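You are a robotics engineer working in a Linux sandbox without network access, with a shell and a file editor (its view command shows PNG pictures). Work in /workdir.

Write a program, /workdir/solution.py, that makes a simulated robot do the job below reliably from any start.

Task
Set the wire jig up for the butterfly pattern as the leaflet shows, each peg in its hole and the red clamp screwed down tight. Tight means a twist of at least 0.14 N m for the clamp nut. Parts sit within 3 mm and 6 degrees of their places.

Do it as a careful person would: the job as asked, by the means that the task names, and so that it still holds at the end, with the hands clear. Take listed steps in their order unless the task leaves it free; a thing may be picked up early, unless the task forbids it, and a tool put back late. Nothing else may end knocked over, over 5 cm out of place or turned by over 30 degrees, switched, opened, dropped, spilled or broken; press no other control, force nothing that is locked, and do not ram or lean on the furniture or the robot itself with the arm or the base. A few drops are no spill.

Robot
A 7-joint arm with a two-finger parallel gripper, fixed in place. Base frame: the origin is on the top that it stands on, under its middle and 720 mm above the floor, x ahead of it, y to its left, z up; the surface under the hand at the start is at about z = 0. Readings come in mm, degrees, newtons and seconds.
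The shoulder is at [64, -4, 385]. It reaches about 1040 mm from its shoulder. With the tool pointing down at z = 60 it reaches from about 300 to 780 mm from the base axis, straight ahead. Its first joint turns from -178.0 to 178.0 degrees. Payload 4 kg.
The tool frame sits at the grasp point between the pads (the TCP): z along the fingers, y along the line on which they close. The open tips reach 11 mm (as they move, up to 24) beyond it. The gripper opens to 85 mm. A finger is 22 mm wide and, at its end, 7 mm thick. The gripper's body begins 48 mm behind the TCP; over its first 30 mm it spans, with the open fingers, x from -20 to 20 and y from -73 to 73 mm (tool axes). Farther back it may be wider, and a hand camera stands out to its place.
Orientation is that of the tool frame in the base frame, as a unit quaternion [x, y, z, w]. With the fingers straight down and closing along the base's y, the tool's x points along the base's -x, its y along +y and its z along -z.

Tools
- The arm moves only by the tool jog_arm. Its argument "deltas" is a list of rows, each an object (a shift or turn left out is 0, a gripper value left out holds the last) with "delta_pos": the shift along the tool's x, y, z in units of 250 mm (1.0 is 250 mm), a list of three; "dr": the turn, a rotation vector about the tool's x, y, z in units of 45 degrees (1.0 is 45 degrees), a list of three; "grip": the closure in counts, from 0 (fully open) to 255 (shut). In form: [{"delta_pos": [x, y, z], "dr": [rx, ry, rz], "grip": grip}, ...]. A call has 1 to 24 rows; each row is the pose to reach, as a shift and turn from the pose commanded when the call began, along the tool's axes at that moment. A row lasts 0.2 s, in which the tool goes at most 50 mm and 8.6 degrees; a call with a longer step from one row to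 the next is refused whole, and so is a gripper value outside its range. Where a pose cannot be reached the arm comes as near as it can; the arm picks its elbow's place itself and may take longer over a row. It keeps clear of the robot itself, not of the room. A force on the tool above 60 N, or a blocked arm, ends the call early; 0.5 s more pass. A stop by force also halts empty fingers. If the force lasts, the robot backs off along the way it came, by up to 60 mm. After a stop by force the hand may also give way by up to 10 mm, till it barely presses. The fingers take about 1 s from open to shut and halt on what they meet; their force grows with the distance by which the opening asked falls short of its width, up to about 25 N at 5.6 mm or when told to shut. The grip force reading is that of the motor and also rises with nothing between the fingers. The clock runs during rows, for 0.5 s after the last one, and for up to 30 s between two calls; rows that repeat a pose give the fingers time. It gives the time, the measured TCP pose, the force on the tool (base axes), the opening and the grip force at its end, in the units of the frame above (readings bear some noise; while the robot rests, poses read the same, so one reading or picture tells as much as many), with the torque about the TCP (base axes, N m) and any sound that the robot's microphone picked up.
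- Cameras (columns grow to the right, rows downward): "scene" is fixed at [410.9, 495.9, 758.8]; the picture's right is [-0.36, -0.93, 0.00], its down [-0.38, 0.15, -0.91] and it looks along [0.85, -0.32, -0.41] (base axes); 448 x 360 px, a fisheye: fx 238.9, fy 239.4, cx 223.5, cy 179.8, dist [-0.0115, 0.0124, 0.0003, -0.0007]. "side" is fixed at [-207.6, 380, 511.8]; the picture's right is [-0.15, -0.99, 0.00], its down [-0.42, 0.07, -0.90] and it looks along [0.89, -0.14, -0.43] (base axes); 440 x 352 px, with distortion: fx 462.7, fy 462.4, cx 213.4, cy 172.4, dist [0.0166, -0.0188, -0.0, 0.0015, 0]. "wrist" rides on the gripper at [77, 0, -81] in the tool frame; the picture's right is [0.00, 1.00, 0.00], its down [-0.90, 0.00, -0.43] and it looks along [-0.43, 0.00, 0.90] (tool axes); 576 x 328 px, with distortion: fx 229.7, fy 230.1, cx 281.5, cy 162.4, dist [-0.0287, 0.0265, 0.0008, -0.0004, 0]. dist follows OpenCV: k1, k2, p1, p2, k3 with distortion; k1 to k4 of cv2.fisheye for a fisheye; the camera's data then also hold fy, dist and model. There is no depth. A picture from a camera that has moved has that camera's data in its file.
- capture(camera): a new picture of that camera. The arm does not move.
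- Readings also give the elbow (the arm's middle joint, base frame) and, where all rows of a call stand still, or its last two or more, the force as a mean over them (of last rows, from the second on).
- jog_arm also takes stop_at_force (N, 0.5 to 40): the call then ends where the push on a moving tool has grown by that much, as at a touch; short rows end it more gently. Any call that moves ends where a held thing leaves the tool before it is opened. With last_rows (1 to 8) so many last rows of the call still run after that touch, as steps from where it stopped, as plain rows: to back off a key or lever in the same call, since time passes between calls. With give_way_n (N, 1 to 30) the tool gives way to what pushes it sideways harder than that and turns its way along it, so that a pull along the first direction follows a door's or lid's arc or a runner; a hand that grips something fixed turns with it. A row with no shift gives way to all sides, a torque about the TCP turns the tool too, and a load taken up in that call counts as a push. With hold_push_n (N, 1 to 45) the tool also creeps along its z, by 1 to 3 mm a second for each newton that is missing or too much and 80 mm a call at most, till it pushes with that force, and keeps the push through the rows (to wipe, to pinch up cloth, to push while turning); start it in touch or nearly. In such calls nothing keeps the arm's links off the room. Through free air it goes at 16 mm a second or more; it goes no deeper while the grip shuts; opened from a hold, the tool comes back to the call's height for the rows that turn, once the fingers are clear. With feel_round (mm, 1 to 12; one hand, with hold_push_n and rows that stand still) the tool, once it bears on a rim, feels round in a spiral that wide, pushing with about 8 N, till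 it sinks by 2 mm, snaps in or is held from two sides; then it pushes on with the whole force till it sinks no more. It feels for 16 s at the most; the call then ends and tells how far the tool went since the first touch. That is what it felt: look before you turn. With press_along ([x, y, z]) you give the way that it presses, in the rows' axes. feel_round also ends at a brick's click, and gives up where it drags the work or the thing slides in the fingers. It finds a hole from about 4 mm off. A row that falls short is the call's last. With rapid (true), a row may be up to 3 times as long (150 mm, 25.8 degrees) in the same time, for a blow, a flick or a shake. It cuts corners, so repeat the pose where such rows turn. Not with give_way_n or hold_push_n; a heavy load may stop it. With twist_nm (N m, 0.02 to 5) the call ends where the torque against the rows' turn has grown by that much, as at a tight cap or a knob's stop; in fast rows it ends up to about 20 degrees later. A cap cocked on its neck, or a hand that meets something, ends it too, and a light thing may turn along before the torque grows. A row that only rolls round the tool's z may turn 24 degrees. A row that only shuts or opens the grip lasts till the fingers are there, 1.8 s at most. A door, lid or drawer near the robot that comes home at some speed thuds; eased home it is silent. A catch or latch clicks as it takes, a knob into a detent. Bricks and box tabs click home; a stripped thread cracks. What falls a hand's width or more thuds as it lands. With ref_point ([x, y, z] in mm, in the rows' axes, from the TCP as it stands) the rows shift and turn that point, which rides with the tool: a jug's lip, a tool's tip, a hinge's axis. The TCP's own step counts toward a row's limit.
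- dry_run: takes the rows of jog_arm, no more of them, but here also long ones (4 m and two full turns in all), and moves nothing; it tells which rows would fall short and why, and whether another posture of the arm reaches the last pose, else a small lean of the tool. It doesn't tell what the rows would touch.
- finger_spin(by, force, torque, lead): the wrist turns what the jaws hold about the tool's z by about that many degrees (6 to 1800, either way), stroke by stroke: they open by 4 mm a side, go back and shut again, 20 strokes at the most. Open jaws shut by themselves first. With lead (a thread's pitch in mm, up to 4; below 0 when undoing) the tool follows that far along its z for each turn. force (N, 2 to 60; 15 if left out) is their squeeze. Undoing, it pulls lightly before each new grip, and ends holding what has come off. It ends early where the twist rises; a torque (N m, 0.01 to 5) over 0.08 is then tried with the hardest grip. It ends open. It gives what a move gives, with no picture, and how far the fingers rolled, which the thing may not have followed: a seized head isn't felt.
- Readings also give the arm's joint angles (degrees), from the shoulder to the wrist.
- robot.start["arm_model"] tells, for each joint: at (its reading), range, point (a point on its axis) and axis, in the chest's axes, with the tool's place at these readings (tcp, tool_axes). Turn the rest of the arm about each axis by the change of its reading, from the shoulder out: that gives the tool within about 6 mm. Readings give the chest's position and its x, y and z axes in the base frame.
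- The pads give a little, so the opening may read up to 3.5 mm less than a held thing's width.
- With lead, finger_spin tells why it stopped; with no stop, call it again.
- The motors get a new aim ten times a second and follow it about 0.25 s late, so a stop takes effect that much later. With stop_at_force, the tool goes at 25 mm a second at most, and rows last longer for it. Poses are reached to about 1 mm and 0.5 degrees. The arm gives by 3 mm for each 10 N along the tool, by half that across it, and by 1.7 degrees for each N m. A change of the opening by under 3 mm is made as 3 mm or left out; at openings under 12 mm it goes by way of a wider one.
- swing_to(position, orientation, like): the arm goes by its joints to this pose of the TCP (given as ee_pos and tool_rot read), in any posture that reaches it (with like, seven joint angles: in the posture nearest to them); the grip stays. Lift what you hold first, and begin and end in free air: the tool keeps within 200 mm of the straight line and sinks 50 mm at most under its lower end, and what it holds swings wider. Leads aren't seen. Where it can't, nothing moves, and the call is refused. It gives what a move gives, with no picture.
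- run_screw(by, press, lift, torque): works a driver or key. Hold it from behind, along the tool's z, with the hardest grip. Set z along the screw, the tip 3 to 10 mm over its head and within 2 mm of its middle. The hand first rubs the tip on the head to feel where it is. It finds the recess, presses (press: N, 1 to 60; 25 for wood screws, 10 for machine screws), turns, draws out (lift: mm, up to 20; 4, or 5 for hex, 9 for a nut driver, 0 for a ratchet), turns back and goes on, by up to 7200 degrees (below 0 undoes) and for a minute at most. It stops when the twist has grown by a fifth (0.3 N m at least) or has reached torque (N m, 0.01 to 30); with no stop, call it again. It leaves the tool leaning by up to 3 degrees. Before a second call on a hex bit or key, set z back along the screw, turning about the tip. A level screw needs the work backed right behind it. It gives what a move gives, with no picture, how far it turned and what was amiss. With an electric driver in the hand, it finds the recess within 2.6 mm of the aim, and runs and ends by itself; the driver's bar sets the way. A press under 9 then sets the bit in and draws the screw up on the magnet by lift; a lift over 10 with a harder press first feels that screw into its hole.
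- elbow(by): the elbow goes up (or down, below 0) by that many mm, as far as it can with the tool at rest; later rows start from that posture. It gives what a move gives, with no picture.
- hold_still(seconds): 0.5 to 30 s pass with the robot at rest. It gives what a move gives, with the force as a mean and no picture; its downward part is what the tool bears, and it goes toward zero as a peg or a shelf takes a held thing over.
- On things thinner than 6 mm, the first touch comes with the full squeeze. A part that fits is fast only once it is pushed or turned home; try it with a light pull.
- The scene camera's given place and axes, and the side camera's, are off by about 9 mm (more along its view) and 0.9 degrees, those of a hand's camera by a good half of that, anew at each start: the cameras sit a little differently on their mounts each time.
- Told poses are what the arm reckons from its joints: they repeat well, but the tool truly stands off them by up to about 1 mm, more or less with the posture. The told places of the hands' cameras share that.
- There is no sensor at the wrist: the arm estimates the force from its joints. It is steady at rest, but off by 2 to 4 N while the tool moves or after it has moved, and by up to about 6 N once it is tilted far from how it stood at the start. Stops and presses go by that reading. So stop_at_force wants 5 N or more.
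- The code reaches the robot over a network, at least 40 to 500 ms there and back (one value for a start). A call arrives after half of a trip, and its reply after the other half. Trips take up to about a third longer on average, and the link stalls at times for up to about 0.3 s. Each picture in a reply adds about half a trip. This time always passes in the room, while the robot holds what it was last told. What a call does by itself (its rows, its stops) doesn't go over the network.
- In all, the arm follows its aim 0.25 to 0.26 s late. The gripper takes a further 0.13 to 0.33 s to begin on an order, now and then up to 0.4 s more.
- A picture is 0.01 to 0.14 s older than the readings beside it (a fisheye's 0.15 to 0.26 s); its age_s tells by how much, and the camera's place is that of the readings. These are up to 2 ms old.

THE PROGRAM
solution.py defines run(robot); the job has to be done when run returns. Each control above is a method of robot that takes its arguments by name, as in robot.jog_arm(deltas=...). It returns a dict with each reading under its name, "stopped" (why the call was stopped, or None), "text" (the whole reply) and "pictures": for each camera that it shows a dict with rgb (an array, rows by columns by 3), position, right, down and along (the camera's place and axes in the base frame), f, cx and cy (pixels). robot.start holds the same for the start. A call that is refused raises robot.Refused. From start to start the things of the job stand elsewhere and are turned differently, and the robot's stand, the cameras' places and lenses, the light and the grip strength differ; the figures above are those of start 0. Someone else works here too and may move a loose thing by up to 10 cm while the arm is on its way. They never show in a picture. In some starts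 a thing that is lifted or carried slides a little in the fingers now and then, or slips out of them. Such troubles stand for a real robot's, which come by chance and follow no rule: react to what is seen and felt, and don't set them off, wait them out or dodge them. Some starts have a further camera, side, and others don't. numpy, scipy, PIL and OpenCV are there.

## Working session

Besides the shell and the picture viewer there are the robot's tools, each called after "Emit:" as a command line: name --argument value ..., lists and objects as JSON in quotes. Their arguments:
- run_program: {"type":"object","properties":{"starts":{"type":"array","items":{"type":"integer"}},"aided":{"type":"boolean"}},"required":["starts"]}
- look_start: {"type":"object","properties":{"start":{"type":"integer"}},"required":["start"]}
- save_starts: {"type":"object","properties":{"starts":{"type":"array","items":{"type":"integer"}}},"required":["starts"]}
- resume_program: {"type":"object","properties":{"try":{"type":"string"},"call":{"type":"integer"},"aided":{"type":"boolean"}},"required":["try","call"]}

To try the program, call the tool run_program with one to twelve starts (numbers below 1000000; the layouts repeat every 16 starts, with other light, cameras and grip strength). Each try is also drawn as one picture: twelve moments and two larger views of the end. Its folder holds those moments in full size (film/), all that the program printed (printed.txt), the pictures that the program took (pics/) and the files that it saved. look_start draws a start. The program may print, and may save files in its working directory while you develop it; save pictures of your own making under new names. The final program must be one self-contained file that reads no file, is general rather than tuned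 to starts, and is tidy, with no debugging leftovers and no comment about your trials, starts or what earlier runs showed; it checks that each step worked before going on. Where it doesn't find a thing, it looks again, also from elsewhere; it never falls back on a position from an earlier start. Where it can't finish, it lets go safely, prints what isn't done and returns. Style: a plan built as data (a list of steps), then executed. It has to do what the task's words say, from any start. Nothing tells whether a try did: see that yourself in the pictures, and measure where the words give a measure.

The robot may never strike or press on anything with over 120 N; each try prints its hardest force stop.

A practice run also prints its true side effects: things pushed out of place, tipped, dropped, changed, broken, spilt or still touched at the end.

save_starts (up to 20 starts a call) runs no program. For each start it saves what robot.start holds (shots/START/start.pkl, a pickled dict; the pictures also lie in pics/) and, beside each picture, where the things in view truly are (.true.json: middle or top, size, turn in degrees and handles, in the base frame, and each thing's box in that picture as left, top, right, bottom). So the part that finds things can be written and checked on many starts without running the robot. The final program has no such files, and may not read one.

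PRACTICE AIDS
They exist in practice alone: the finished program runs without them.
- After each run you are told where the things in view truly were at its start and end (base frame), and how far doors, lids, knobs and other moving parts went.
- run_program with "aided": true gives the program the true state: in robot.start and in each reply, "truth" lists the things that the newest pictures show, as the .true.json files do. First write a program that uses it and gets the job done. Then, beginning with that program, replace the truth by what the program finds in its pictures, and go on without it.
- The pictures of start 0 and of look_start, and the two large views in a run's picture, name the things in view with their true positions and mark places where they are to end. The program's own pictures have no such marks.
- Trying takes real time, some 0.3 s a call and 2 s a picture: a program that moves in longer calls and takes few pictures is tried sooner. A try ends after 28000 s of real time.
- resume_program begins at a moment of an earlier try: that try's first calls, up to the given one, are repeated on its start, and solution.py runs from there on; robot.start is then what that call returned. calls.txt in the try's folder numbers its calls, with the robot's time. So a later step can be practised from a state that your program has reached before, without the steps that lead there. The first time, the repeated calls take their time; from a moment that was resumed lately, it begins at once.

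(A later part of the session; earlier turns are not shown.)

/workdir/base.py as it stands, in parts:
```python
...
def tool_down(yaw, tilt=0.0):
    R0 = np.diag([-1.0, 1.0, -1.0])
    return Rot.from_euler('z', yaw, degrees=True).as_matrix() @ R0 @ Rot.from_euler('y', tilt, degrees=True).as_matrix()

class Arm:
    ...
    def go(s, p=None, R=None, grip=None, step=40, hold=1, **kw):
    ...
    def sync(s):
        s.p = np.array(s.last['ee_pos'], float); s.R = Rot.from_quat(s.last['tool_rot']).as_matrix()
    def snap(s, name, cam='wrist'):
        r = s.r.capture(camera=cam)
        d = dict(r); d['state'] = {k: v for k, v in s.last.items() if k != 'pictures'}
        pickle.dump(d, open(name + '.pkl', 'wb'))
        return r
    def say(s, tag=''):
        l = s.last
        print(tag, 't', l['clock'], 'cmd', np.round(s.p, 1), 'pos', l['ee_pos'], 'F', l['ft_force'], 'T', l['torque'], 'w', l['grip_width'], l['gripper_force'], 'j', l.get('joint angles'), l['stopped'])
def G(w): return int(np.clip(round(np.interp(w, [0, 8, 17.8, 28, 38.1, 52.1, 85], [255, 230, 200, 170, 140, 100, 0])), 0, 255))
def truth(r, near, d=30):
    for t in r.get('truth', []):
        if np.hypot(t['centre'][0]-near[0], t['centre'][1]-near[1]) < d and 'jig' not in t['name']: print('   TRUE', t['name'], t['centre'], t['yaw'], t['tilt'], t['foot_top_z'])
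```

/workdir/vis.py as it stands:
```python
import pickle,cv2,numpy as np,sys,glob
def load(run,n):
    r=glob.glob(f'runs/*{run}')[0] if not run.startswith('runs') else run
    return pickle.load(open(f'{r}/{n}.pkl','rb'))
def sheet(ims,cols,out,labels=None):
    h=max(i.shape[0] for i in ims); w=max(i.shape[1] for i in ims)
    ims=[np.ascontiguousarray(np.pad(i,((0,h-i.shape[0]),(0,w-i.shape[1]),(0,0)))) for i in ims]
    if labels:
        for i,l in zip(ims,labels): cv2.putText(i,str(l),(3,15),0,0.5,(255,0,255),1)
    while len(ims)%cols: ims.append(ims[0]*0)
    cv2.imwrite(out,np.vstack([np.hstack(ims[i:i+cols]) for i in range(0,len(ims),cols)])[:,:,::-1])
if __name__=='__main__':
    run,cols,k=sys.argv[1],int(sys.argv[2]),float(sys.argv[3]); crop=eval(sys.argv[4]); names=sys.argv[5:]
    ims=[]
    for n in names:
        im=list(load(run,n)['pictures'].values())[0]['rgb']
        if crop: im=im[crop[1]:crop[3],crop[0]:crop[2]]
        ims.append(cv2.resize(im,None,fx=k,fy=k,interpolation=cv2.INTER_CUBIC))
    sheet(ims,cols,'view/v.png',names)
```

```bash
cd /workdir; cat runs/*5_start0/printed.txt | cut -c1-200 | sed 's/ j \[.*\]//'
```

```text
STOPPED stopped in row 14: the force on the tool changed by as much as was asked; the commanded pose now lies on the row's line, as far along as the tool got
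touch t 12.7 cmd [400.3  68.7  47.8] pos [400.3, 68.7, 47.8] F [-0.5, 0.5, 0.8] T [-0.16, -0.18, -0.02] w 0.0 15.3 stopped in row 14: the force on the to
STOPPED stopped in row 7: the force on the tool changed by as much as was asked; the commanded pose now lies on the row's line, as far along as the tool got
touch t 18.2 cmd [333.5  67.6  63.8] pos [333.5, 67.6, 63.8] F [0.0, 0.0, 0.5] T [-0.04, -0.1, 0.05] w 0.0 14.9 stopped in row 7: the force on the tool c
STOPPED stopped in row 7: the force on the tool changed by as much as was asked; the commanded pose now lies on the row's line, as far along as the tool got
touch t 24.0 cmd [334.2 199.5  61.9] pos [334.2, 199.5, 61.9] F [-0.7, 0.4, 1.3] T [-0.09, -0.16, -0.02] w 0.0 15.4 stopped in row 7: the force on the to
STOPPED stopped in row 8: the force on the tool changed by as much as was asked; the commanded pose now lies on the row's line, as far along as the tool got
touch t 31.5 cmd [733.7  68.   62.9] pos [733.7, 68.0, 62.9] F [0.0, 0.5, 0.8] T [-0.04, -0.07, -0.13] w 0.0 14.8 stopped in row 8: the force on the tool c
   TRUE medium peg [363.0, 140.0, 42.0] 180.0 0 [26.0, 58.0]
down t 37.2 cmd [363.7 140.5  66.5] pos [363.4, 140.5, 65.2] F [-0.8, -0.5, 1.5] T [0.14, -0.2, 0.06] w 31.8 0.0 None
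shut t 38.7 cmd [363.7 140.5  66.5] pos [363.4, 140.5, 65.2] F [-0.9, -0.7, 1.5] T [0.17, -0.19, 0.05] w 17.8 24.7 None
   TRUE medium peg [363.0, 140.0, 42.0] 180.0 0 [26.0, 58.0]
pull t 40.2 cmd [363.7 140.5  84. ] pos [363.3, 140.8, 83.2] F [0.1, 0.7, -0.9] T [-0.15, -0.13, -0.07] w 17.8 24.9 None
up t 41.4 cmd [363.7 140.5 110. ] pos [363.9, 140.6, 109.3] F [-0.3, -0.4, 0.1] T [-0.12, -0.05, -0.09] w 17.8 24.9 None
   TRUE medium peg [363.0, 140.0, 86.0] -180.0 0 [70.0, 102.0]
over t 44.6 cmd [534.7 149.5  84. ] pos [534.7, 149.6, 84.0] F [-0.8, -0.8, 0.5] T [0.13, -0.2, -0.14] w 17.8 24.0 None
   TRUE medium peg [534.0, 150.0, 61.0] -180.0 0 [44.0, 77.0]
STOPPED stopped in row 11: the force on the tool changed by as much as was asked; the commanded pose now lies on the row's line, as far along as the tool got
in t 47.6 cmd [534.6 149.6  67.4] pos [534.6, 149.6, 67.4] F [-0.9, 0.3, 1.4] T [-0.1, -0.17, -0.1] w 17.8 24.8 stopped in row 11: the force on the tool c

   TRUE medium peg [534.0, 149.0, 44.0] -180.0 0 [28.0, 60.0]
open t 49.1 cmd [534.6 149.6  67.4] pos [534.7, 149.6, 67.3] F [-0.7, 0.5, 1.0] T [-0.08, -0.17, -0.1] w 28.7 0.0 None
   TRUE medium peg [534.0, 149.0, 44.0] -180.0 0 [28.0, 60.0]
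   TRUE large peg [305.0, 140.0, 42.0] -180.0 0 [26.0, 58.0]
down t 54.5 cmd [305.7 140.5  66.5] pos [305.8, 140.4, 66.8] F [1.3, 0.1, 2.4] T [-0.04, 0.08, -0.03] w 41.6 0.0 None
shut t 56.2 cmd [305.7 140.5  66.5] pos [305.9, 140.5, 67.0] F [1.3, 0.0, 2.7] T [-0.05, 0.07, -0.05] w 28.0 25.0 None
   TRUE large peg [305.0, 140.0, 42.0] -180.0 0 [26.0, 58.0]
pull t 57.8 cmd [305.7 140.5  84. ] pos [305.6, 140.9, 84.4] F [-0.1, 0.9, -0.2] T [-0.16, -0.07, -0.11] w 28.0 24.9 None
up t 59.0 cmd [305.7 140.5 110. ] pos [305.9, 140.1, 110.8] F [-1.0, 0.8, 0.3] T [-0.13, -0.36, -0.15] w 28.0 25.3 None
   TRUE large peg [305.0, 140.0, 86.0] -180.0 0 [70.0, 102.0]
over t 62.2 cmd [475.7 129.5  84. ] pos [475.8, 128.9, 83.7] F [0.1, -0.3, 1.1] T [0.11, -0.21, -0.07] w 28.0 24.7 None
   TRUE large peg [475.0, 129.0, 59.0] -180.0 0 [43.0, 75.0]
STOPPED stopped in row 11: the force on the tool changed by as much as was asked; the commanded pose now lies on the row's line, as far along as the tool got
in t 65.1 cmd [475.5 129.   69. ] pos [475.5, 129.0, 69.0] F [-0.8, 0.8, 2.1] T [-0.09, -0.14, 0.02] w 28.0 24.7 stopped in row 11: the force on the tool

   TRUE large peg [474.0, 129.0, 44.0] 180.0 0 [28.0, 60.0]
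open t 66.5 cmd [475.5 129.   69. ] pos [475.5, 129.0, 68.9] F [-0.6, 0.8, 1.7] T [-0.08, -0.14, 0.01] w 38.8 0.1 None
   TRUE large peg [474.0, 129.0, 44.0] 180.0 0 [28.0, 60.0]
   TRUE small peg [363.0, 198.0, 42.0] -180.0 0 [26.0, 58.0]
down t 71.5 cmd [363.7 198.5  66.5] pos [363.2, 198.7, 66.2] F [1.0, 0.3, 0.0] T [-0.08, 0.13, -0.05] w 26.9 0.1 None
shut t 73.2 cmd [363.7 198.5  66.5] pos [363.3, 198.8, 66.3] F [1.1, 0.3, 0.0] T [-0.07, 0.13, -0.04] w 11.9 24.3 None
   TRUE small peg [363.0, 199.0, 42.0] -180.0 0 [26.0, 58.0]
pull t 74.7 cmd [363.7 198.5  84. ] pos [363.2, 198.8, 83.6] F [0.3, -0.7, 0.0] T [0.17, -0.15, 0.01] w 11.9 25.0 None
up t 75.9 cmd [363.7 198.5 110. ] pos [364.1, 198.7, 109.5] F [-0.5, -0.8, 0.3] T [-0.02, -0.11, -0.08] w 11.9 24.9 None
   TRUE small peg [363.0, 198.0, 85.0] -180.0 0 [69.0, 101.0]
over t 78.7 cmd [454.7 170.5  84. ] pos [454.7, 170.2, 84.2] F [-1.0, 0.3, 0.3] T [-0.05, -0.21, -0.04] w 11.9 24.6 None
   TRUE small peg [454.0, 170.0, 60.0] -180.0 0 [44.0, 76.0]
STOPPED stopped in row 5: the force on the tool changed by as much as was asked; the commanded pose now lies on the row's line, as far along as the tool got
in t 80.5 cmd [454.3 170.6  80.1] pos [454.3, 170.6, 80.1] F [-0.7, -0.1, 1.0] T [-0.01, -0.12, -0.12] w 11.9 25.2 stopped in row 5: the force on the too

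   TRUE small peg [454.0, 170.0, 56.0] 180.0 0 [40.0, 72.0]
STOPPED stopped in row 3: it sank and bears again, or is held from two sides; the commanded pose is now the measured one
clock: 83.1
ee_pos: [454.8, 169.7, 67.9]
tool_rot: [1.0, 0.0, -0.001, 0.003]
ft_force: [-0.3, 0.1, 2.2]
mean force: [-1.31, -0.81, 6.92]
torque: [-0.1, -0.08, -0.18]
grip_width: 11.9
gripper_force: 25.1
joint angles: [41.2, 50.0, 26.6, 110.8, -43.3, 29.7, 15.9]
elbow: [308.0, 209.0, 653.0]
joints allow a turn about the tool's z of: [210.0, -260.0]
the tool went since the first touch: [-0.2, -0.2, -10.6]
chest position: [-0.0, -0.1, 384.7]
chest axes: [[1.0, 0.0, 0.0], [0.0, 1.0, 0.0], [0.0, 0.0, 1.0]]
stopped in row 3: it sank and bears again, or is held from two sides; the commanded pose is now the measured one
   TRUE small peg [454.0, 169.0, 44.0] 180.0 0 [28.0, 60.0]
open t 84.6 cmd [454.8 169.7  67.9] pos [454.7, 169.6, 67.9] F [0.1, 0.6, 1.0] T [-0.08, -0.09, -0.18] w 22.8 0.1 None
   TRUE small peg [454.0, 169.0, 44.0] 180.0 0 [28.0, 60.0]
   TRUE medium peg [305.0, 198.0, 42.0] 180.0 0 [26.0, 58.0]
down t 89.8 cmd [305.7 198.5  66.5] pos [305.6, 198.7, 66.2] F [-0.8, -0.4, 0.8] T [-0.02, -0.27, -0.11] w 32.9 0.2 None
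shut t 91.5 cmd [305.7 198.5  66.5] pos [305.6, 198.8, 66.2] F [-0.8, -0.4, 0.8] T [-0.01, -0.3, -0.11] w 17.8 25.2 None
   TRUE medium peg [305.0, 199.0, 42.0] 180.0 0 [26.0, 58.0]
pull t 93.0 cmd [305.7 198.5  84. ] pos [304.9, 198.6, 84.4] F [0.2, 0.1, -0.5] T [0.1, -0.13, -0.09] w 17.8 24.7 None
up t 94.1 cmd [305.7 198.5 110. ] pos [305.4, 198.3, 110.1] F [-0.4, 1.2, 0.7] T [-0.25, -0.24, 0.02] w 17.8 24.9 None
   TRUE medium peg [305.0, 198.0, 86.0] -180.0 0 [70.0, 102.0]
over t 97.6 cmd [536.7 189.5  84. ] pos [536.3, 189.1, 84.2] F [0.3, 0.6, 0.1] T [-0.2, -0.02, -0.1] w 17.8 24.4 None
   TRUE medium peg [536.0, 189.0, 60.0] 180.0 0 [44.0, 76.0]
STOPPED stopped in row 5: the force on the tool changed by as much as was asked; the commanded pose now lies on the row's line, as far along as the tool got
in t 99.3 cmd [536.5 189.8  80.3] pos [536.5, 189.8, 80.3] F [-0.7, 1.5, 1.7] T [-0.24, -0.17, -0.09] w 17.8 25.2 stopped in row 5: the force on the tool c

   TRUE medium peg [536.0, 190.0, 56.0] 180.0 0 [40.0, 72.0]
STOPPED stopped in row 3: it sank and bears again, or is held from two sides; the commanded pose is now the measured one
clock: 106.0
ee_pos: [534.0, 189.5, 68.2]
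tool_rot: [1.0, -0.002, 0.004, -0.001]
ft_force: [-0.2, 0.5, 1.9]
mean force: [-0.3, 0.46, 8.2]
torque: [-0.08, -0.16, -0.13]
grip_width: 17.8
gripper_force: 24.8
joint angles: [39.8, 55.7, 29.8, 94.7, -39.5, 40.1, 10.0]
elbow: [332.1, 218.8, 619.0]
joints allow a turn about the tool's z of: [200.0, -250.0]
the tool went since the first touch: [-2.7, -0.5, -11.9]
chest position: [-0.0, -0.1, 384.7]
chest axes: [[1.0, 0.0, 0.0], [0.0, 1.0, 0.0], [0.0, 0.0, 1.0]]
stopped in row 3: it sank and bears again, or is held from two sides; the commanded pose is now the measured one
   TRUE medium peg [534.0, 189.0, 44.0] 180.0 1 [28.0, 60.0]
open t 107.5 cmd [534.  189.5  68.2] pos [534.0, 189.5, 68.1] F [-0.9, 0.6, 1.2] T [-0.07, -0.15, -0.14] w 28.7 0.1 None
   TRUE medium peg [534.0, 189.0, 44.0] 180.0 0 [28.0, 60.0]
```

```bash
cd /workdir; python3 vis.py 005_start0 4 2.6 "(190,110,370,290)" b0 c0 d0 e0 b1 c1 d1 e1 b2 c2 d2 e2 a2 f2 h2 h3
cat > t3.py <<'EOF'
from vis import *
from scipy.spatial.transform import Rotation as Rot
X=np.array([1.612,0.401,11.662,-0.503,-0.484,0.216])
def cam(p):
    Rc=np.array([p['right'],p['down'],p['along']]).T
    return p['position']+Rc@X[:3], Rc@Rot.from_rotvec(X[3:],degrees=True).as_matrix()
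def proj(p,P):
    c,R=cam(p); Q=(np.asarray(P,float).reshape(-1,3)-c)@R
    K=np.array([[p['f'],0,p['cx']],[0,p['fy'],p['cy']],[0,0,1]])
    return cv2.projectPoints(Q,np.zeros(3),np.zeros(3),K,p['dist'])[0][:,0]
def rect(p,c,half,k):
    u=np.arange(-half,half,1/k)+0.5/k; U,V=np.meshgrid(u,u)
    q=proj(p,np.stack([c[0]+U,c[1]-V,c[2]+0*U],-1)).reshape(*U.shape,2).astype('f4')
    im=cv2.remap(p['rgb'],q[...,0],q[...,1],cv2.INTER_CUBIC)
    for t in np.arange(-half,half+1,5):
        for s in np.arange(-half,half+1,5):
            cv2.circle(im,(int((t+half)*k),int((s+half)*k)),1,(255,0,255) if t or s else (0,255,0),-1)
    return im
if __name__=='__main__':
    ims=[];lab=[]
    for z in (40.5,61.5):
        for n in ['c1','c3','c8','closed','g0']:
            ims.append(rect(load('004_start0',n)['pictures']['wrist'],[534.8,239.5,z],25,7)); lab.append(f'{n} {z}')
    for n,c in [('r1',(334.7,68.5,40.5)),('r0',(334.7,68.5,40.5)),('c9',(334.7,68.5,40.5)),('r3',(734.6,68,39.5)),('r2',(734.6,68,39.5))]:
        ims.append(rect(load('004_start0',n)['pictures']['wrist'],c,25,7)); lab.append(n)
    sheet(ims,5,'view/r.png',lab)
EOF
python3 t3.py
```

```text
(no output)
```

View /workdir/view/v.png

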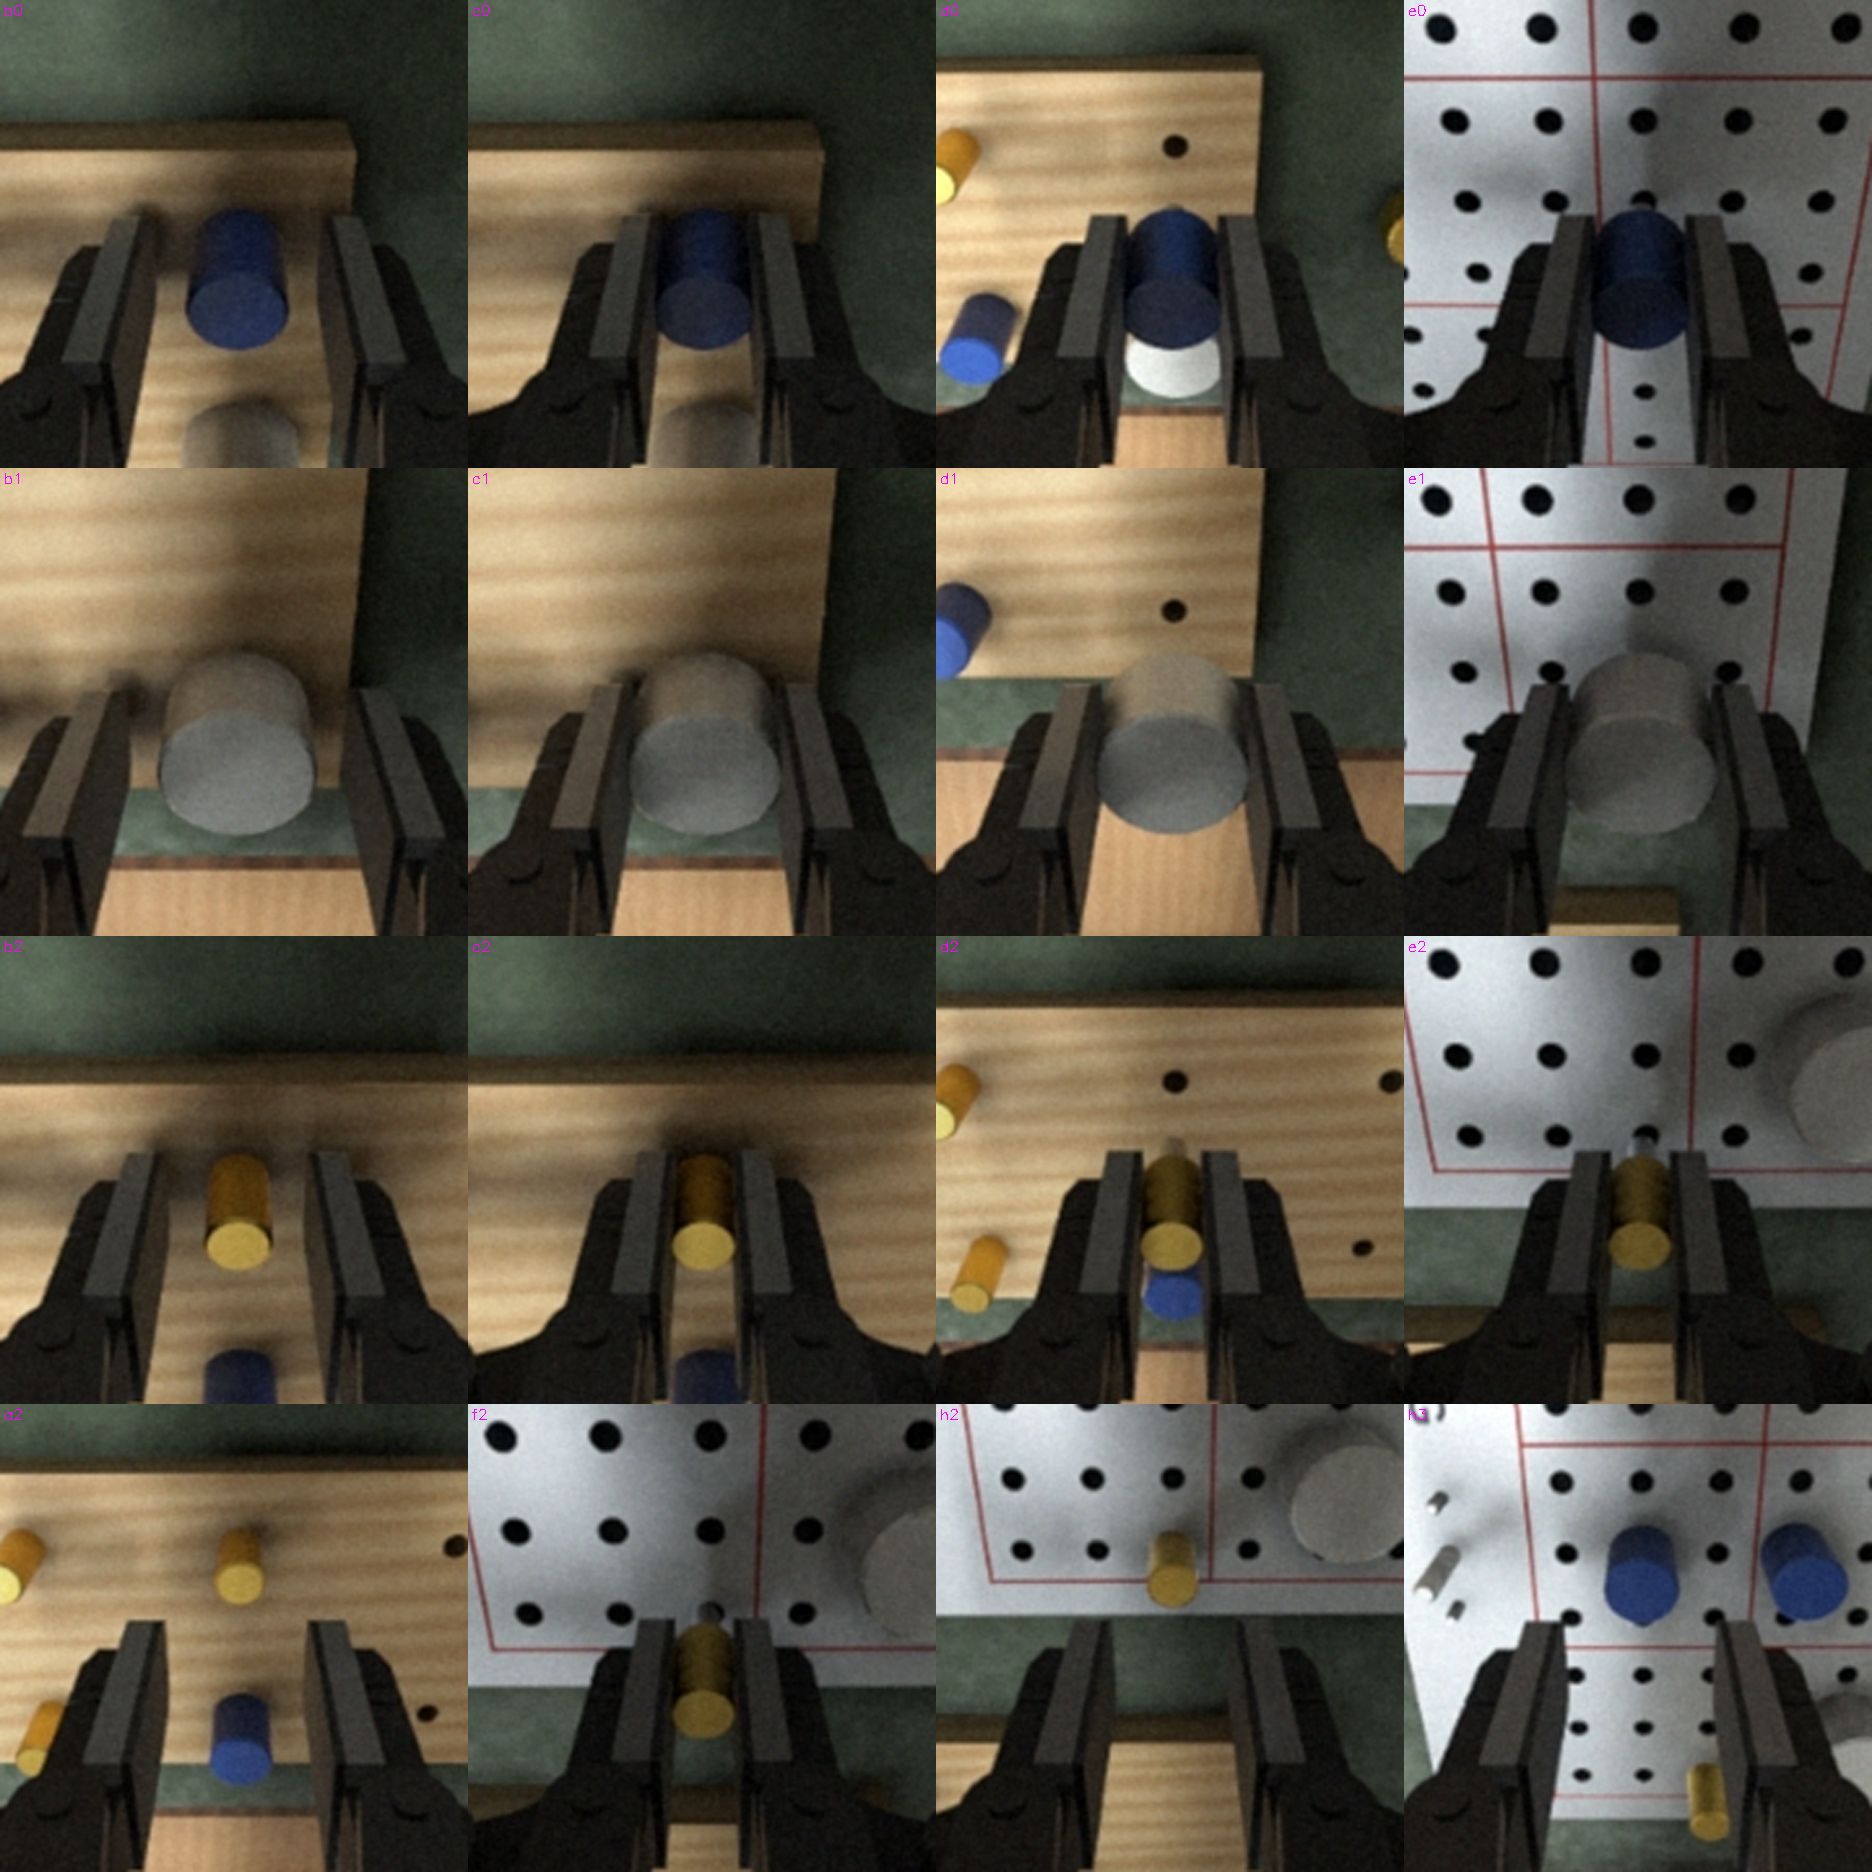

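View /workdir/view/r.png

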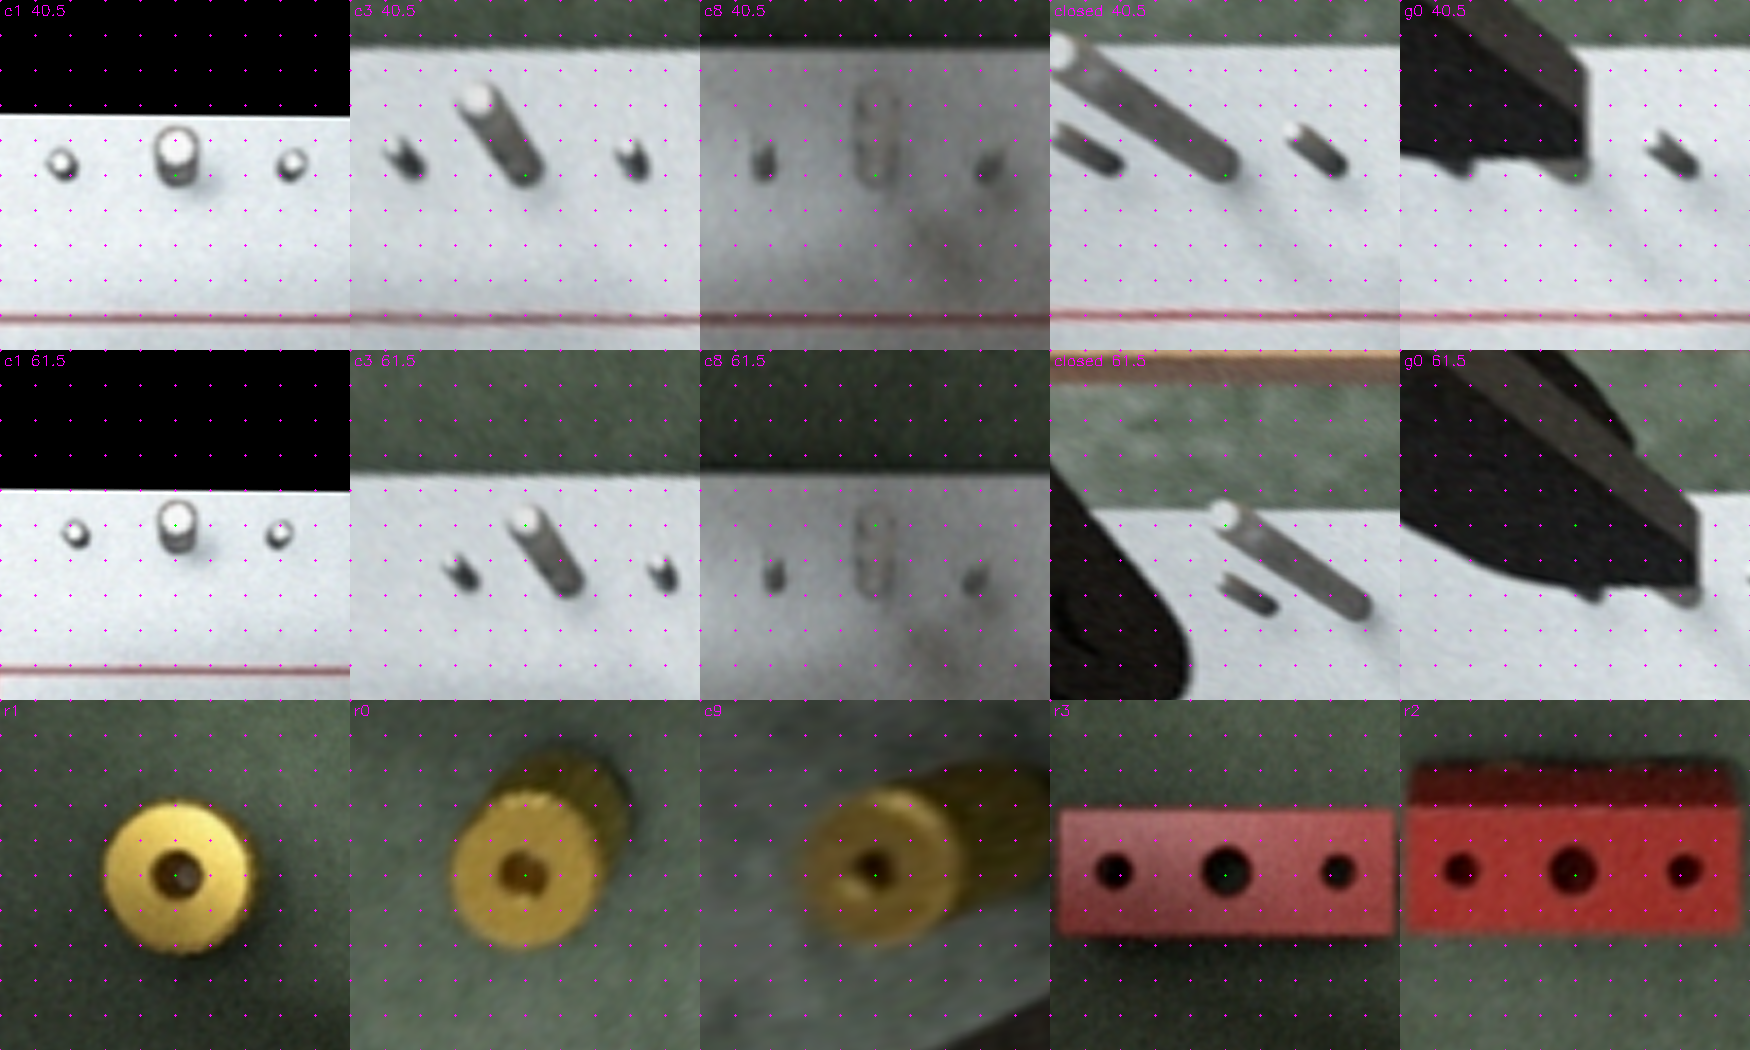

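```bash
cd /workdir; cat > exp4.py <<'EOF'
def brief(r):
    print('   >>', {k: v for k, v in r.items() if k not in ('text', 'truth', 'pictures', 'elbow', 'chest position', 'chest axes')})
def run(robot):
    a = Arm(robot)
    a.go([534, 200, 300], tool_down(-60))
    R = tool_down(-180)
    a.go([600, 170, 150], tool_down(-120))
    off = np.array([0.7, 0.5])
    s = np.array([734, 68]) + off; d = np.array([534, 240]) + off
    a.go([*s, 110], R, grip=G(32), hold=2); truth(a.snap('a0'), s)
    a.go([*s, 55], hold=3); a.say('down'); a.snap('b0')
    a.go(grip=255); a.say('shut'); truth(a.snap('c0'), s)
    a.go([*s, 70], step=6); a.say('pull')
    a.go([*s, 110], hold=2); a.say('up'); truth(a.snap('d0'), s)
    a.go([*d, 110]); a.go([*d, 91], hold=3); a.say('over'); truth(a.snap('e0'), d)
    r = a.go([*d, 62], step=2, stop_at_force=8); a.say('in'); truth(a.snap('f0'), d)
    if a.p[2] > 68:
        r = a.go(hold=2, hold_push_n=12, feel_round=4); brief(r); a.sync(); truth(a.snap('g0'), d)
    a.go(grip=G(28)); a.say('open')
    a.go([*a.p[:2], 110], hold=2); truth(a.snap('h0'), d)
    s = np.array([334, 68]) + off
    a.go([*s, 110], R, grip=G(36), hold=2); truth(a.snap('a1'), s)
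    a.go([*s, 54.5], hold=3); a.say('down'); a.snap('b1')
    a.go(grip=255); a.say('shut'); truth(a.snap('c1'), s)
    a.go([*s, 70], step=6); a.say('pull')
    a.go([*s, 110], hold=2); a.say('up'); truth(a.snap('d1'), s)
    a.go([*d, 110]); a.go([*d, 91], hold=3); a.say('over'); truth(a.snap('e1'), d)
    r = a.go([*d, 72], step=2, stop_at_force=6); a.say('in'); truth(a.snap('f1'), d)
    for i in range(6):
        r = robot.finger_spin(by=360, force=15, torque=0.2, lead=1.0); a.last = r; brief(r); print(r['text'].split('chest axes')[-1]); a.sync(); truth(a.snap(f's{i}'), d)
    a.go([*a.p[:2], 110], hold=2); truth(a.snap('h1'), d)
EOF
cat base.py exp4.py > solution.py
```

```text
(no output)
```

Emit:
run_program --starts '[0]' --aided true

```text
start 0: the program ran to its end; ended at 234 s after 47 calls; force stops 0; side effects: none; picture: runs/006_start0/film.png
truly, at the start (base frame, mm): large peg middle [705.0, 140.0, 42.0], turned -180.0 degrees; large peg middle [305.0, 140.0, 42.0], turned -180.0 degrees; medium peg middle [763.0, 140.0, 42.0], turned -180.0 degrees; medium peg middle [363.0, 140.0, 42.0], turned -180.0 degrees; medium peg middle [705.0, 198.0, 42.0], turned -180.0 degrees; medium peg middle [305.0, 198.0, 42.0], turned -180.0 degrees; small peg middle [763.0, 198.0, 42.0], turned 180.0 degrees; small peg middle [363.0, 198.0, 42.0], turned 180.0 degrees; small peg middle [705.0, 256.0, 42.0], turned 180.0 degrees; small peg middle [305.0, 256.0, 42.0], turned 180.0 degrees; small peg middle [763.0, 256.0, 42.0], turned 180.0 degrees; small peg middle [363.0, 256.0, 42.0], turned 180.0 degrees; wire clamp middle [734.0, 68.0, 34.0], turned 180.0 degrees; clamp nut middle [334.0, 68.0, 34.0], turned 180.0 degrees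; wire jig plate middle [534.0, 173.0, 43.0], turned 180.0 degrees; wire jig project board middle [534.0, 153.0, 19.0], turned 180.0 degrees
truly, at the end (base frame, mm): large peg middle [705.0, 140.0, 42.0], turned 180.0 degrees; large peg middle [305.0, 140.0, 42.0], turned 180.0 degrees; medium peg middle [763.0, 140.0, 42.0], turned 180.0 degrees; medium peg middle [363.0, 140.0, 42.0], turned 180.0 degrees; medium peg middle [705.0, 198.0, 42.0], turned 180.0 degrees; medium peg middle [305.0, 198.0, 42.0], turned 180.0 degrees; small peg middle [763.0, 198.0, 42.0], turned 180.0 degrees; small peg middle [363.0, 198.0, 42.0], turned 180.0 degrees; small peg middle [705.0, 256.0, 42.0], turned 180.0 degrees; small peg middle [305.0, 256.0, 42.0], turned 180.0 degrees; small peg middle [763.0, 256.0, 42.0], turned 180.0 degrees; small peg middle [363.0, 256.0, 42.0], turned 180.0 degrees; wire clamp middle [534.0, 240.0, 45.0], turned -180.0 degrees; clamp nut middle [534.0, 240.0, 56.0], turned -174.0 degrees; wire jig plate middle [534.0, 173.0, 43.0], turned -180.0 degrees; wire jig project board middle [534.0, 153.0, 19.0], turned 180.0 degrees
rokes: 4
   TRUE wire clamp [534.0, 240.0, 45.0] -180.0 0 [40.0, 50.0]
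   TRUE clamp nut [534.0, 240.0, 60.0] -180.0 0 [54.0, 66.0]
   >> {'stopped': None, 'clock': 135.0, 'ee_pos': [534.1, 241.1, 79.0], 'tool_rot': [1.0, -0.002, 0.002, 0.009], 'ft_force': [-0.2, 1.8, 0.0], 'mean force': [-0.17, 1.59, 0.05], 'torque': [-0.21, -0.03, 0.05], 'grip_width': 33.2, 'gripper_force': 0.0, 'joint angles': [29.6, 53.5, 3.8, 88.2, -3.3, 38.7, -24.9], 'fingers rolled': 360.0, 'strokes': 4}
: [[1.0, 0.0, 0.0], [0.0, 1.0, 0.0], [0.0, 0.0, 1.0]]
fingers rolled: 360.0
strokes: 4
   TRUE wire clamp [534.0, 240.0, 45.0] -180.0 0 [40.0, 50.0]
   TRUE clamp nut [534.0, 240.0, 59.0] -179.0 0 [53.0, 65.0]
   >> {'stopped': None, 'clock': 167.6, 'ee_pos': [534.5, 241.0, 78.1], 'tool_rot': [1.0, -0.004, 0.0, 0.009], 'ft_force': [-0.9, -0.7, 0.7], 'mean force': [-0.96, -0.47, 0.67], 'torque': [0.03, -0.29, -0.1], 'grip_width': 33.2, 'gripper_force': 0.0, 'joint angles': [29.2, 53.7, 3.2, 87.9, -2.8, 39.0, -25.5], 'fingers rolled': 360.0, 'strokes': 4}
: [[1.0, 0.0, 0.0], [0.0, 1.0, 0.0], [0.0, 0.0, 1.0]]
fingers rolled: 360.0
strokes: 4
   TRUE wire clamp [534.0, 240.0, 45.0] -180.0 0 [40.0, 50.0]
   TRUE clamp nut [534.0, 240.0, 58.0] -179.0 0 [52.0, 64.0]
   >> {'stopped': None, 'clock': 199.7, 'ee_pos': [533.9, 240.8, 76.7], 'tool_rot': [1.0, -0.001, 0.003, 0.01], 'ft_force': [-0.2, 0.3, 0.8], 'mean force': [-0.16, 0.55, 0.71], 'torque': [-0.11, -0.27, -0.07], 'grip_width': 33.2, 'gripper_force': 0.1, 'joint angles': [29.4, 53.7, 3.2, 88.3, -2.2, 38.3, -25.9], 'fingers rolled': 360.0, 'strokes': 4}
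: [[1.0, 0.0, 0.0], [0.0, 1.0, 0.0], [0.0, 0.0, 1.0]]
fingers rolled: 360.0
strokes: 4
   TRUE wire clamp [534.0, 240.0, 45.0] -180.0 0 [40.0, 50.0]
   TRUE clamp nut [534.0, 240.0, 57.0] -177.0 0 [51.0, 63.0]
   >> {'stopped': None, 'clock': 232.7, 'ee_pos': [534.2, 241.3, 75.1], 'tool_rot': [1.0, -0.001, 0.003, 0.013], 'ft_force': [-0.1, 1.0, 0.1], 'mean force': [-0.25, 1.01, -0.03], 'torque': [-0.08, -0.04, -0.01], 'grip_width': 33.9, 'gripper_force': 0.1, 'joint angles': [29.7, 53.9, 3.4, 88.2, -1.9, 38.3, -26.3], 'fingers rolled': 360.0, 'strokes': 4}
: [[1.0, 0.0, 0.0], [0.0, 1.0, 0.0], [0.0, 0.0, 1.0]]
fingers rolled: 360.0
strokes: 4
   TRUE wire clamp [534.0, 240.0, 45.0] -180.0 0 [40.0, 50.0]
   TRUE clamp nut [534.0, 240.0, 56.0] -174.0 0 [50.0, 62.0]
   TRUE wire clamp [534.0, 240.0, 45.0] -180.0 0 [40.0, 50.0]
   TRUE clamp nut [534.0, 240.0, 56.0] -174.0 0 [50.0, 62.0]
```

```bash
cd /workdir; cat runs/*6_start0/printed.txt | cut -c1-600 | sed 's/ j \[.*\]//' | head -40;  python3 vis.py 006_start0 6 1.8 "(190,110,370,290)" a0 b0 d0 e0 f0 h0 a1 b1 d1 e1 f1 s0 s1 s2 s3 s4 s5 h1
```

```text
   TRUE wire clamp [734.0, 68.0, 34.0] 180.0 0 [29.0, 39.0]
down t 9.2 cmd [734.7  68.5  55. ] pos [734.7, 68.5, 54.8] F [0.3, 0.6, 0.0] T [-0.13, -0.04, -0.08] w 32.5 0.0 None
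shut t 10.8 cmd [734.7  68.5  55. ] pos [734.8, 68.4, 55.0] F [0.3, 0.5, 0.2] T [-0.12, -0.04, -0.07] w 17.8 25.2 None
   TRUE wire clamp [734.0, 68.0, 34.0] -180.0 0 [29.0, 39.0]
pull t 12.4 cmd [734.7  68.5  70. ] pos [734.5, 68.3, 69.9] F [-1.0, -0.6, 0.9] T [-0.02, -0.28, -0.07] w 17.8 24.7 None
up t 13.5 cmd [734.7  68.5 110. ] pos [734.7, 68.5, 110.0] F [-1.1, -0.1, 0.1] T [0.04, -0.22, -0.04] w 17.8 24.5 None
   TRUE wire clamp [734.0, 68.0, 89.0] 180.0 0 [84.0, 94.0]
over t 17.2 cmd [534.7 240.5  91. ] pos [534.6, 240.4, 91.2] F [-1.3, -0.1, 0.4] T [-0.08, -0.24, 0.04] w 17.8 24.6 None
   TRUE wire clamp [534.0, 240.0, 70.0] -180.0 0 [65.0, 75.0]
STOPPED stopped in row 16: the force on the tool changed by as much as was asked; the commanded pose now lies on the row's line, as far along as the tool got
in t 21.1 cmd [535.1 240.4  66. ] pos [535.1, 240.4, 66.0] F [-1.0, 0.8, 1.4] T [-0.1, -0.12, -0.05] w 17.8 24.7 stopped in row 16: the force on the tool changed by as much as was asked; the commanded pose now lies on the row's line, as far along as the tool got
   TRUE wire clamp [534.0, 240.0, 45.0] 180.0 0 [40.0, 50.0]
open t 22.8 cmd [535.1 240.4  66. ] pos [535.1, 240.4, 66.0] F [-0.8, 0.9, 1.1] T [-0.12, -0.1, -0.05] w 28.3 0.1 None
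   TRUE wire clamp [534.0, 240.0, 45.0] 180.0 0 [40.0, 50.0]
   TRUE clamp nut [334.0, 68.0, 34.0] 180.0 0 [28.0, 40.0]
down t 28.4 cmd [334.7  68.5  54.5] pos [334.8, 69.3, 54.3] F [0.0, -0.4, 1.1] T [0.04, -0.14, -0.09] w 36.4 0.0 None
shut t 30.1 cmd [334.7  68.5  54.5] pos [334.7, 68.9, 54.3] F [-0.2, -0.3, 1.9] T [0.01, -0.21, 0.02] w 22.0 25.3 None
   TRUE clamp nut [334.0, 69.0, 34.0] -180.0 0 [28.0, 40.0]
pull t 31.6 cmd [334.7  68.5  70. ] pos [334.5, 69.7, 70.0] F [0.1, 0.9, -1.1] T [-0.2, -0.15, -0.16] w 22.0 24.6 None
up t 32.8 cmd [334.7  68.5 110. ] pos [334.2, 69.5, 109.5] F [-0.4, 1.2, 0.1] T [-0.14, -0.15, -0.05] w 22.0 24.7 None
   TRUE clamp nut [333.0, 70.0, 89.0] -180.0 0 [83.0, 95.0]
over t 36.5 cmd [534.7 240.5  91. ] pos [534.2, 240.8, 91.1] F [-0.1, 1.0, 1.0] T [-0.17, -0.11, -0.03] w 22.0 24.7 None
   TRUE wire clamp [534.0, 240.0, 45.0] 180.0 0 [40.0, 50.0]
   TRUE clamp nut [534.0, 241.0, 71.0] 180.0 0 [65.0, 77.0]
STOPPED stopped in row 8: the force on the tool changed by as much as was asked; the commanded pose now lies on the row's line, as far along as the tool got
in t 38.7 cmd [534.4 240.6  81.9] pos [534.4, 240.6, 81.9] F [-0.3, -0.2, 2.1] T [0.02, -0.07, -0.08] w 22.0 24.8 stopped in row 8: the force on the tool changed by as much as was asked; the commanded pose now lies on the row's line, as far along as the tool got
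   TRUE wire clamp [534.0, 240.0, 45.0] -180.0 0 [40.0, 50.0]
   TRUE clamp nut [534.0, 240.0, 62.0] 179.0 0 [56.0, 68.0]
   >> {'stopped': None, 'clock': 60.9, 'ee_pos': [533.7, 240.5, 80.7], 'tool_rot': [0.003, 1.0, 0.0, 0.001], 'ft_force': [-0.4, -0.5, -0.2], 'mean force': [-0.53, -0.5, -0.16], 'torque': [0.08, -0.15, 0.01], 'grip_width': 33.2, 'gripper_force': 0.2, 'joint angles': [53.8, 62.1, 48.7, 90.0, -54.8, 54.3, -166.5], 'fingers rolled': 360.0, 'strokes': 3}
: [[1.0, 0.0, 0.0], [0.0, 1.0, 0.0], [0.0, 0.0, 1.0]]
fingers rolled: 360.0
strokes: 3
   TRUE wire clamp [534.0, 240.0, 45.0] -180.0 0 [40.0, 50.0]
   TRUE clamp nut [534.0, 240.0, 61.0] 179.0 0 [55.0, 67.0]
   >> {'stopped': None, 'clock': 102.4, 'ee_pos': [533.7, 240.8, 80.0], 'tool_rot': [1.0, 0.001, 0.002, 0.004], 'ft_force': [0.0, 1.0, 1.1], 'mean force': [0.02, 1.09, 1.13], 'torque': [-0.14, -0.13, -0.11], 'grip_width': 33.2, 'gripper_force': 0.0, 'joint angles': [29.7, 53.2, 4.3, 88.6, -4.8, 38.4, -23.2], 'fingers rolled': 360.0, 'strokes': 4}
: [[1.0, 0.0, 0.0], [0.0, 1.0, 0.0], [0.0, 0.0, 1.0]]
fingers rolled: 360.0
strokes: 4
   TRUE wire clamp [534.0, 240.0, 45.0] -180.0 0 [40.0, 50.0]
   TRUE clamp nut [534.0, 240.0, 60.0] -180.0 0 [54.0, 66.0]
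```

View /workdir/view/v.png

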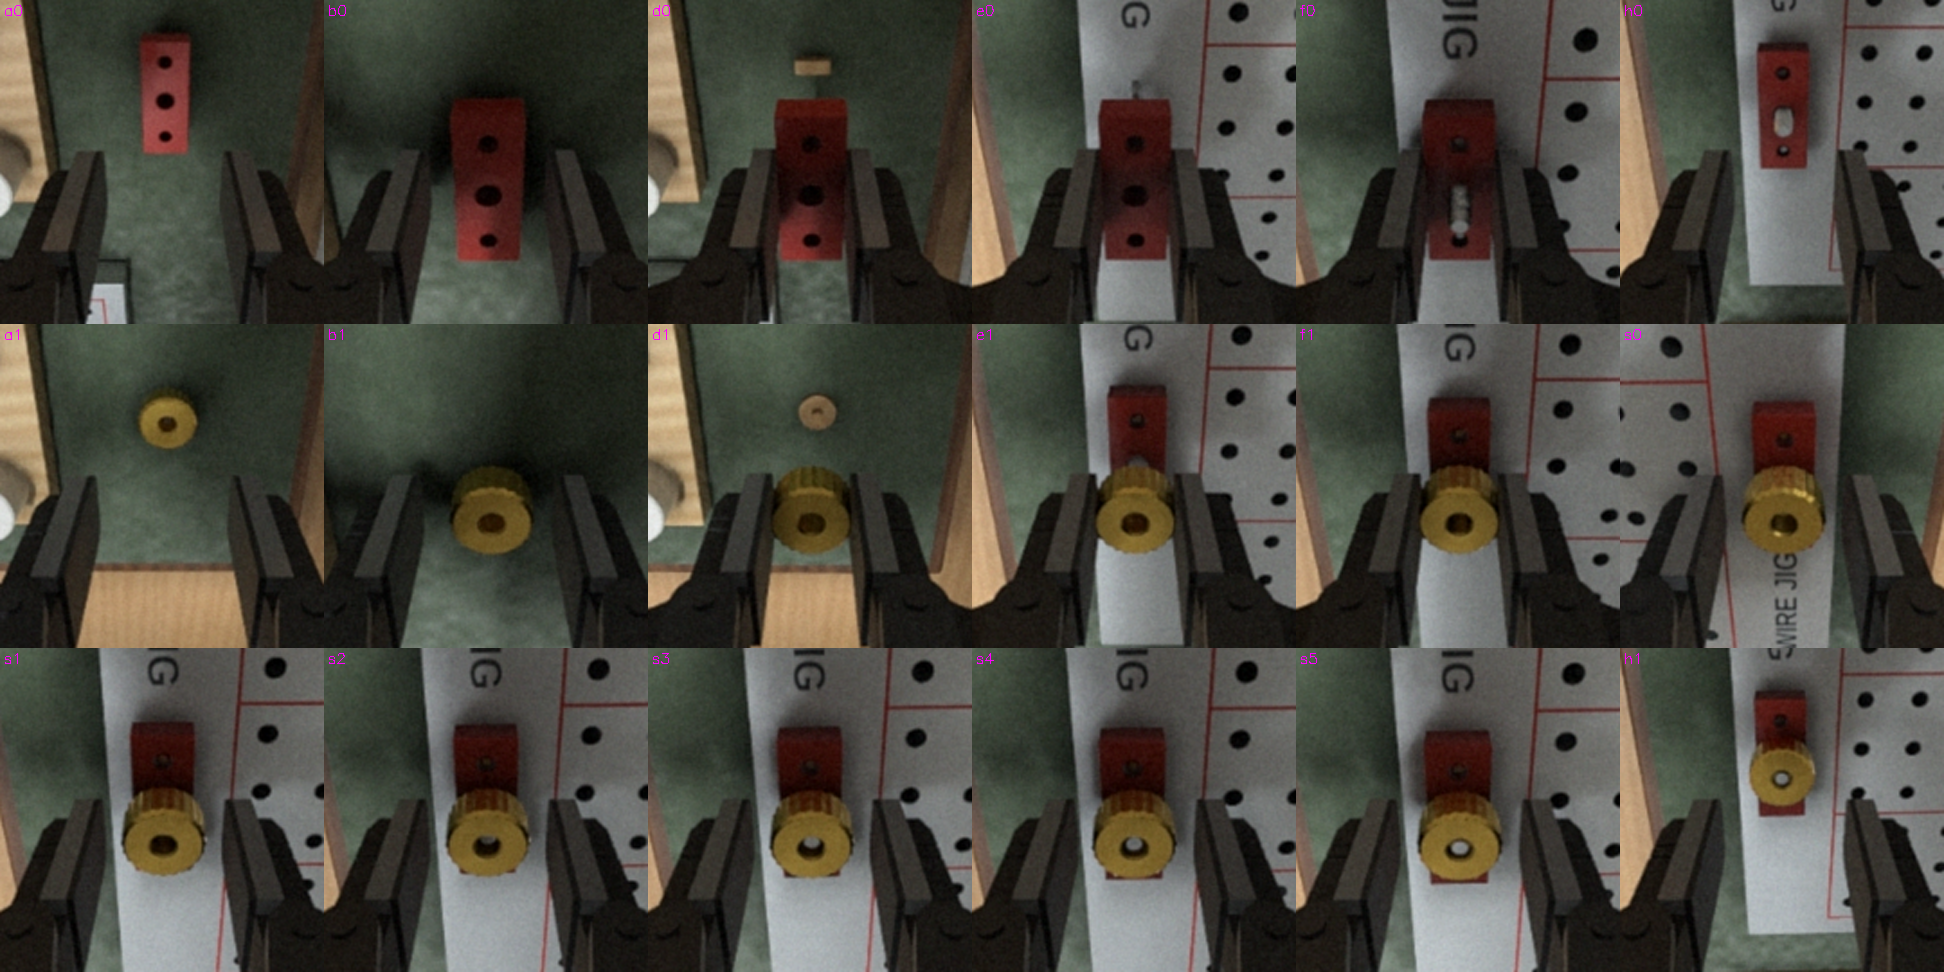

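```bash
cd /workdir; tail -18 runs/006_start0/calls.txt; cat > exp5.py <<'EOF'
def brief(r):
    print('   >>', {k: v for k, v in r.items() if k not in ('text', 'truth', 'pictures', 'elbow', 'chest position', 'chest axes')})
def run(robot):
    a = Arm(robot)
    d = np.array([534, 240])
    for i in range(2):
        r = robot.finger_spin(by=360, force=15, torque=0.2, lead=1.0); a.last = r; brief(r); a.sync(); truth(a.snap(f's{i}'), d)
    a.go(grip=255, hold=2); a.say('shut')
    R0 = a.R
    for k in range(1, 8):
        a.go(R=R0 @ Rot.from_euler('z', 2 * k, degrees=True).as_matrix(), hold=2); a.say(f'turn{2*k}'); 
    truth(a.snap(f't'), d)
    a.go(grip=G(34), hold=2); a.say('open'); truth(a.snap(f't'), d)
    a.go([*a.p[:2], 110], hold=2); truth(a.snap('h1'), d)
EOF
cat base.py exp5.py > solution.py
```

```text
30 36.5 s jog_arm
31 36.6 s capture
32 38.7 s jog_arm
33 38.8 s capture
34 60.9 s finger_spin
35 61.0 s capture
36 102.4 s finger_spin
37 102.5 s capture
38 135.0 s finger_spin
39 135.1 s capture
40 167.6 s finger_spin
41 167.7 s capture
42 199.7 s finger_spin
43 199.8 s capture
44 232.7 s finger_spin
45 232.8 s capture
46 234.0 s jog_arm
47 234.2 s capture
```

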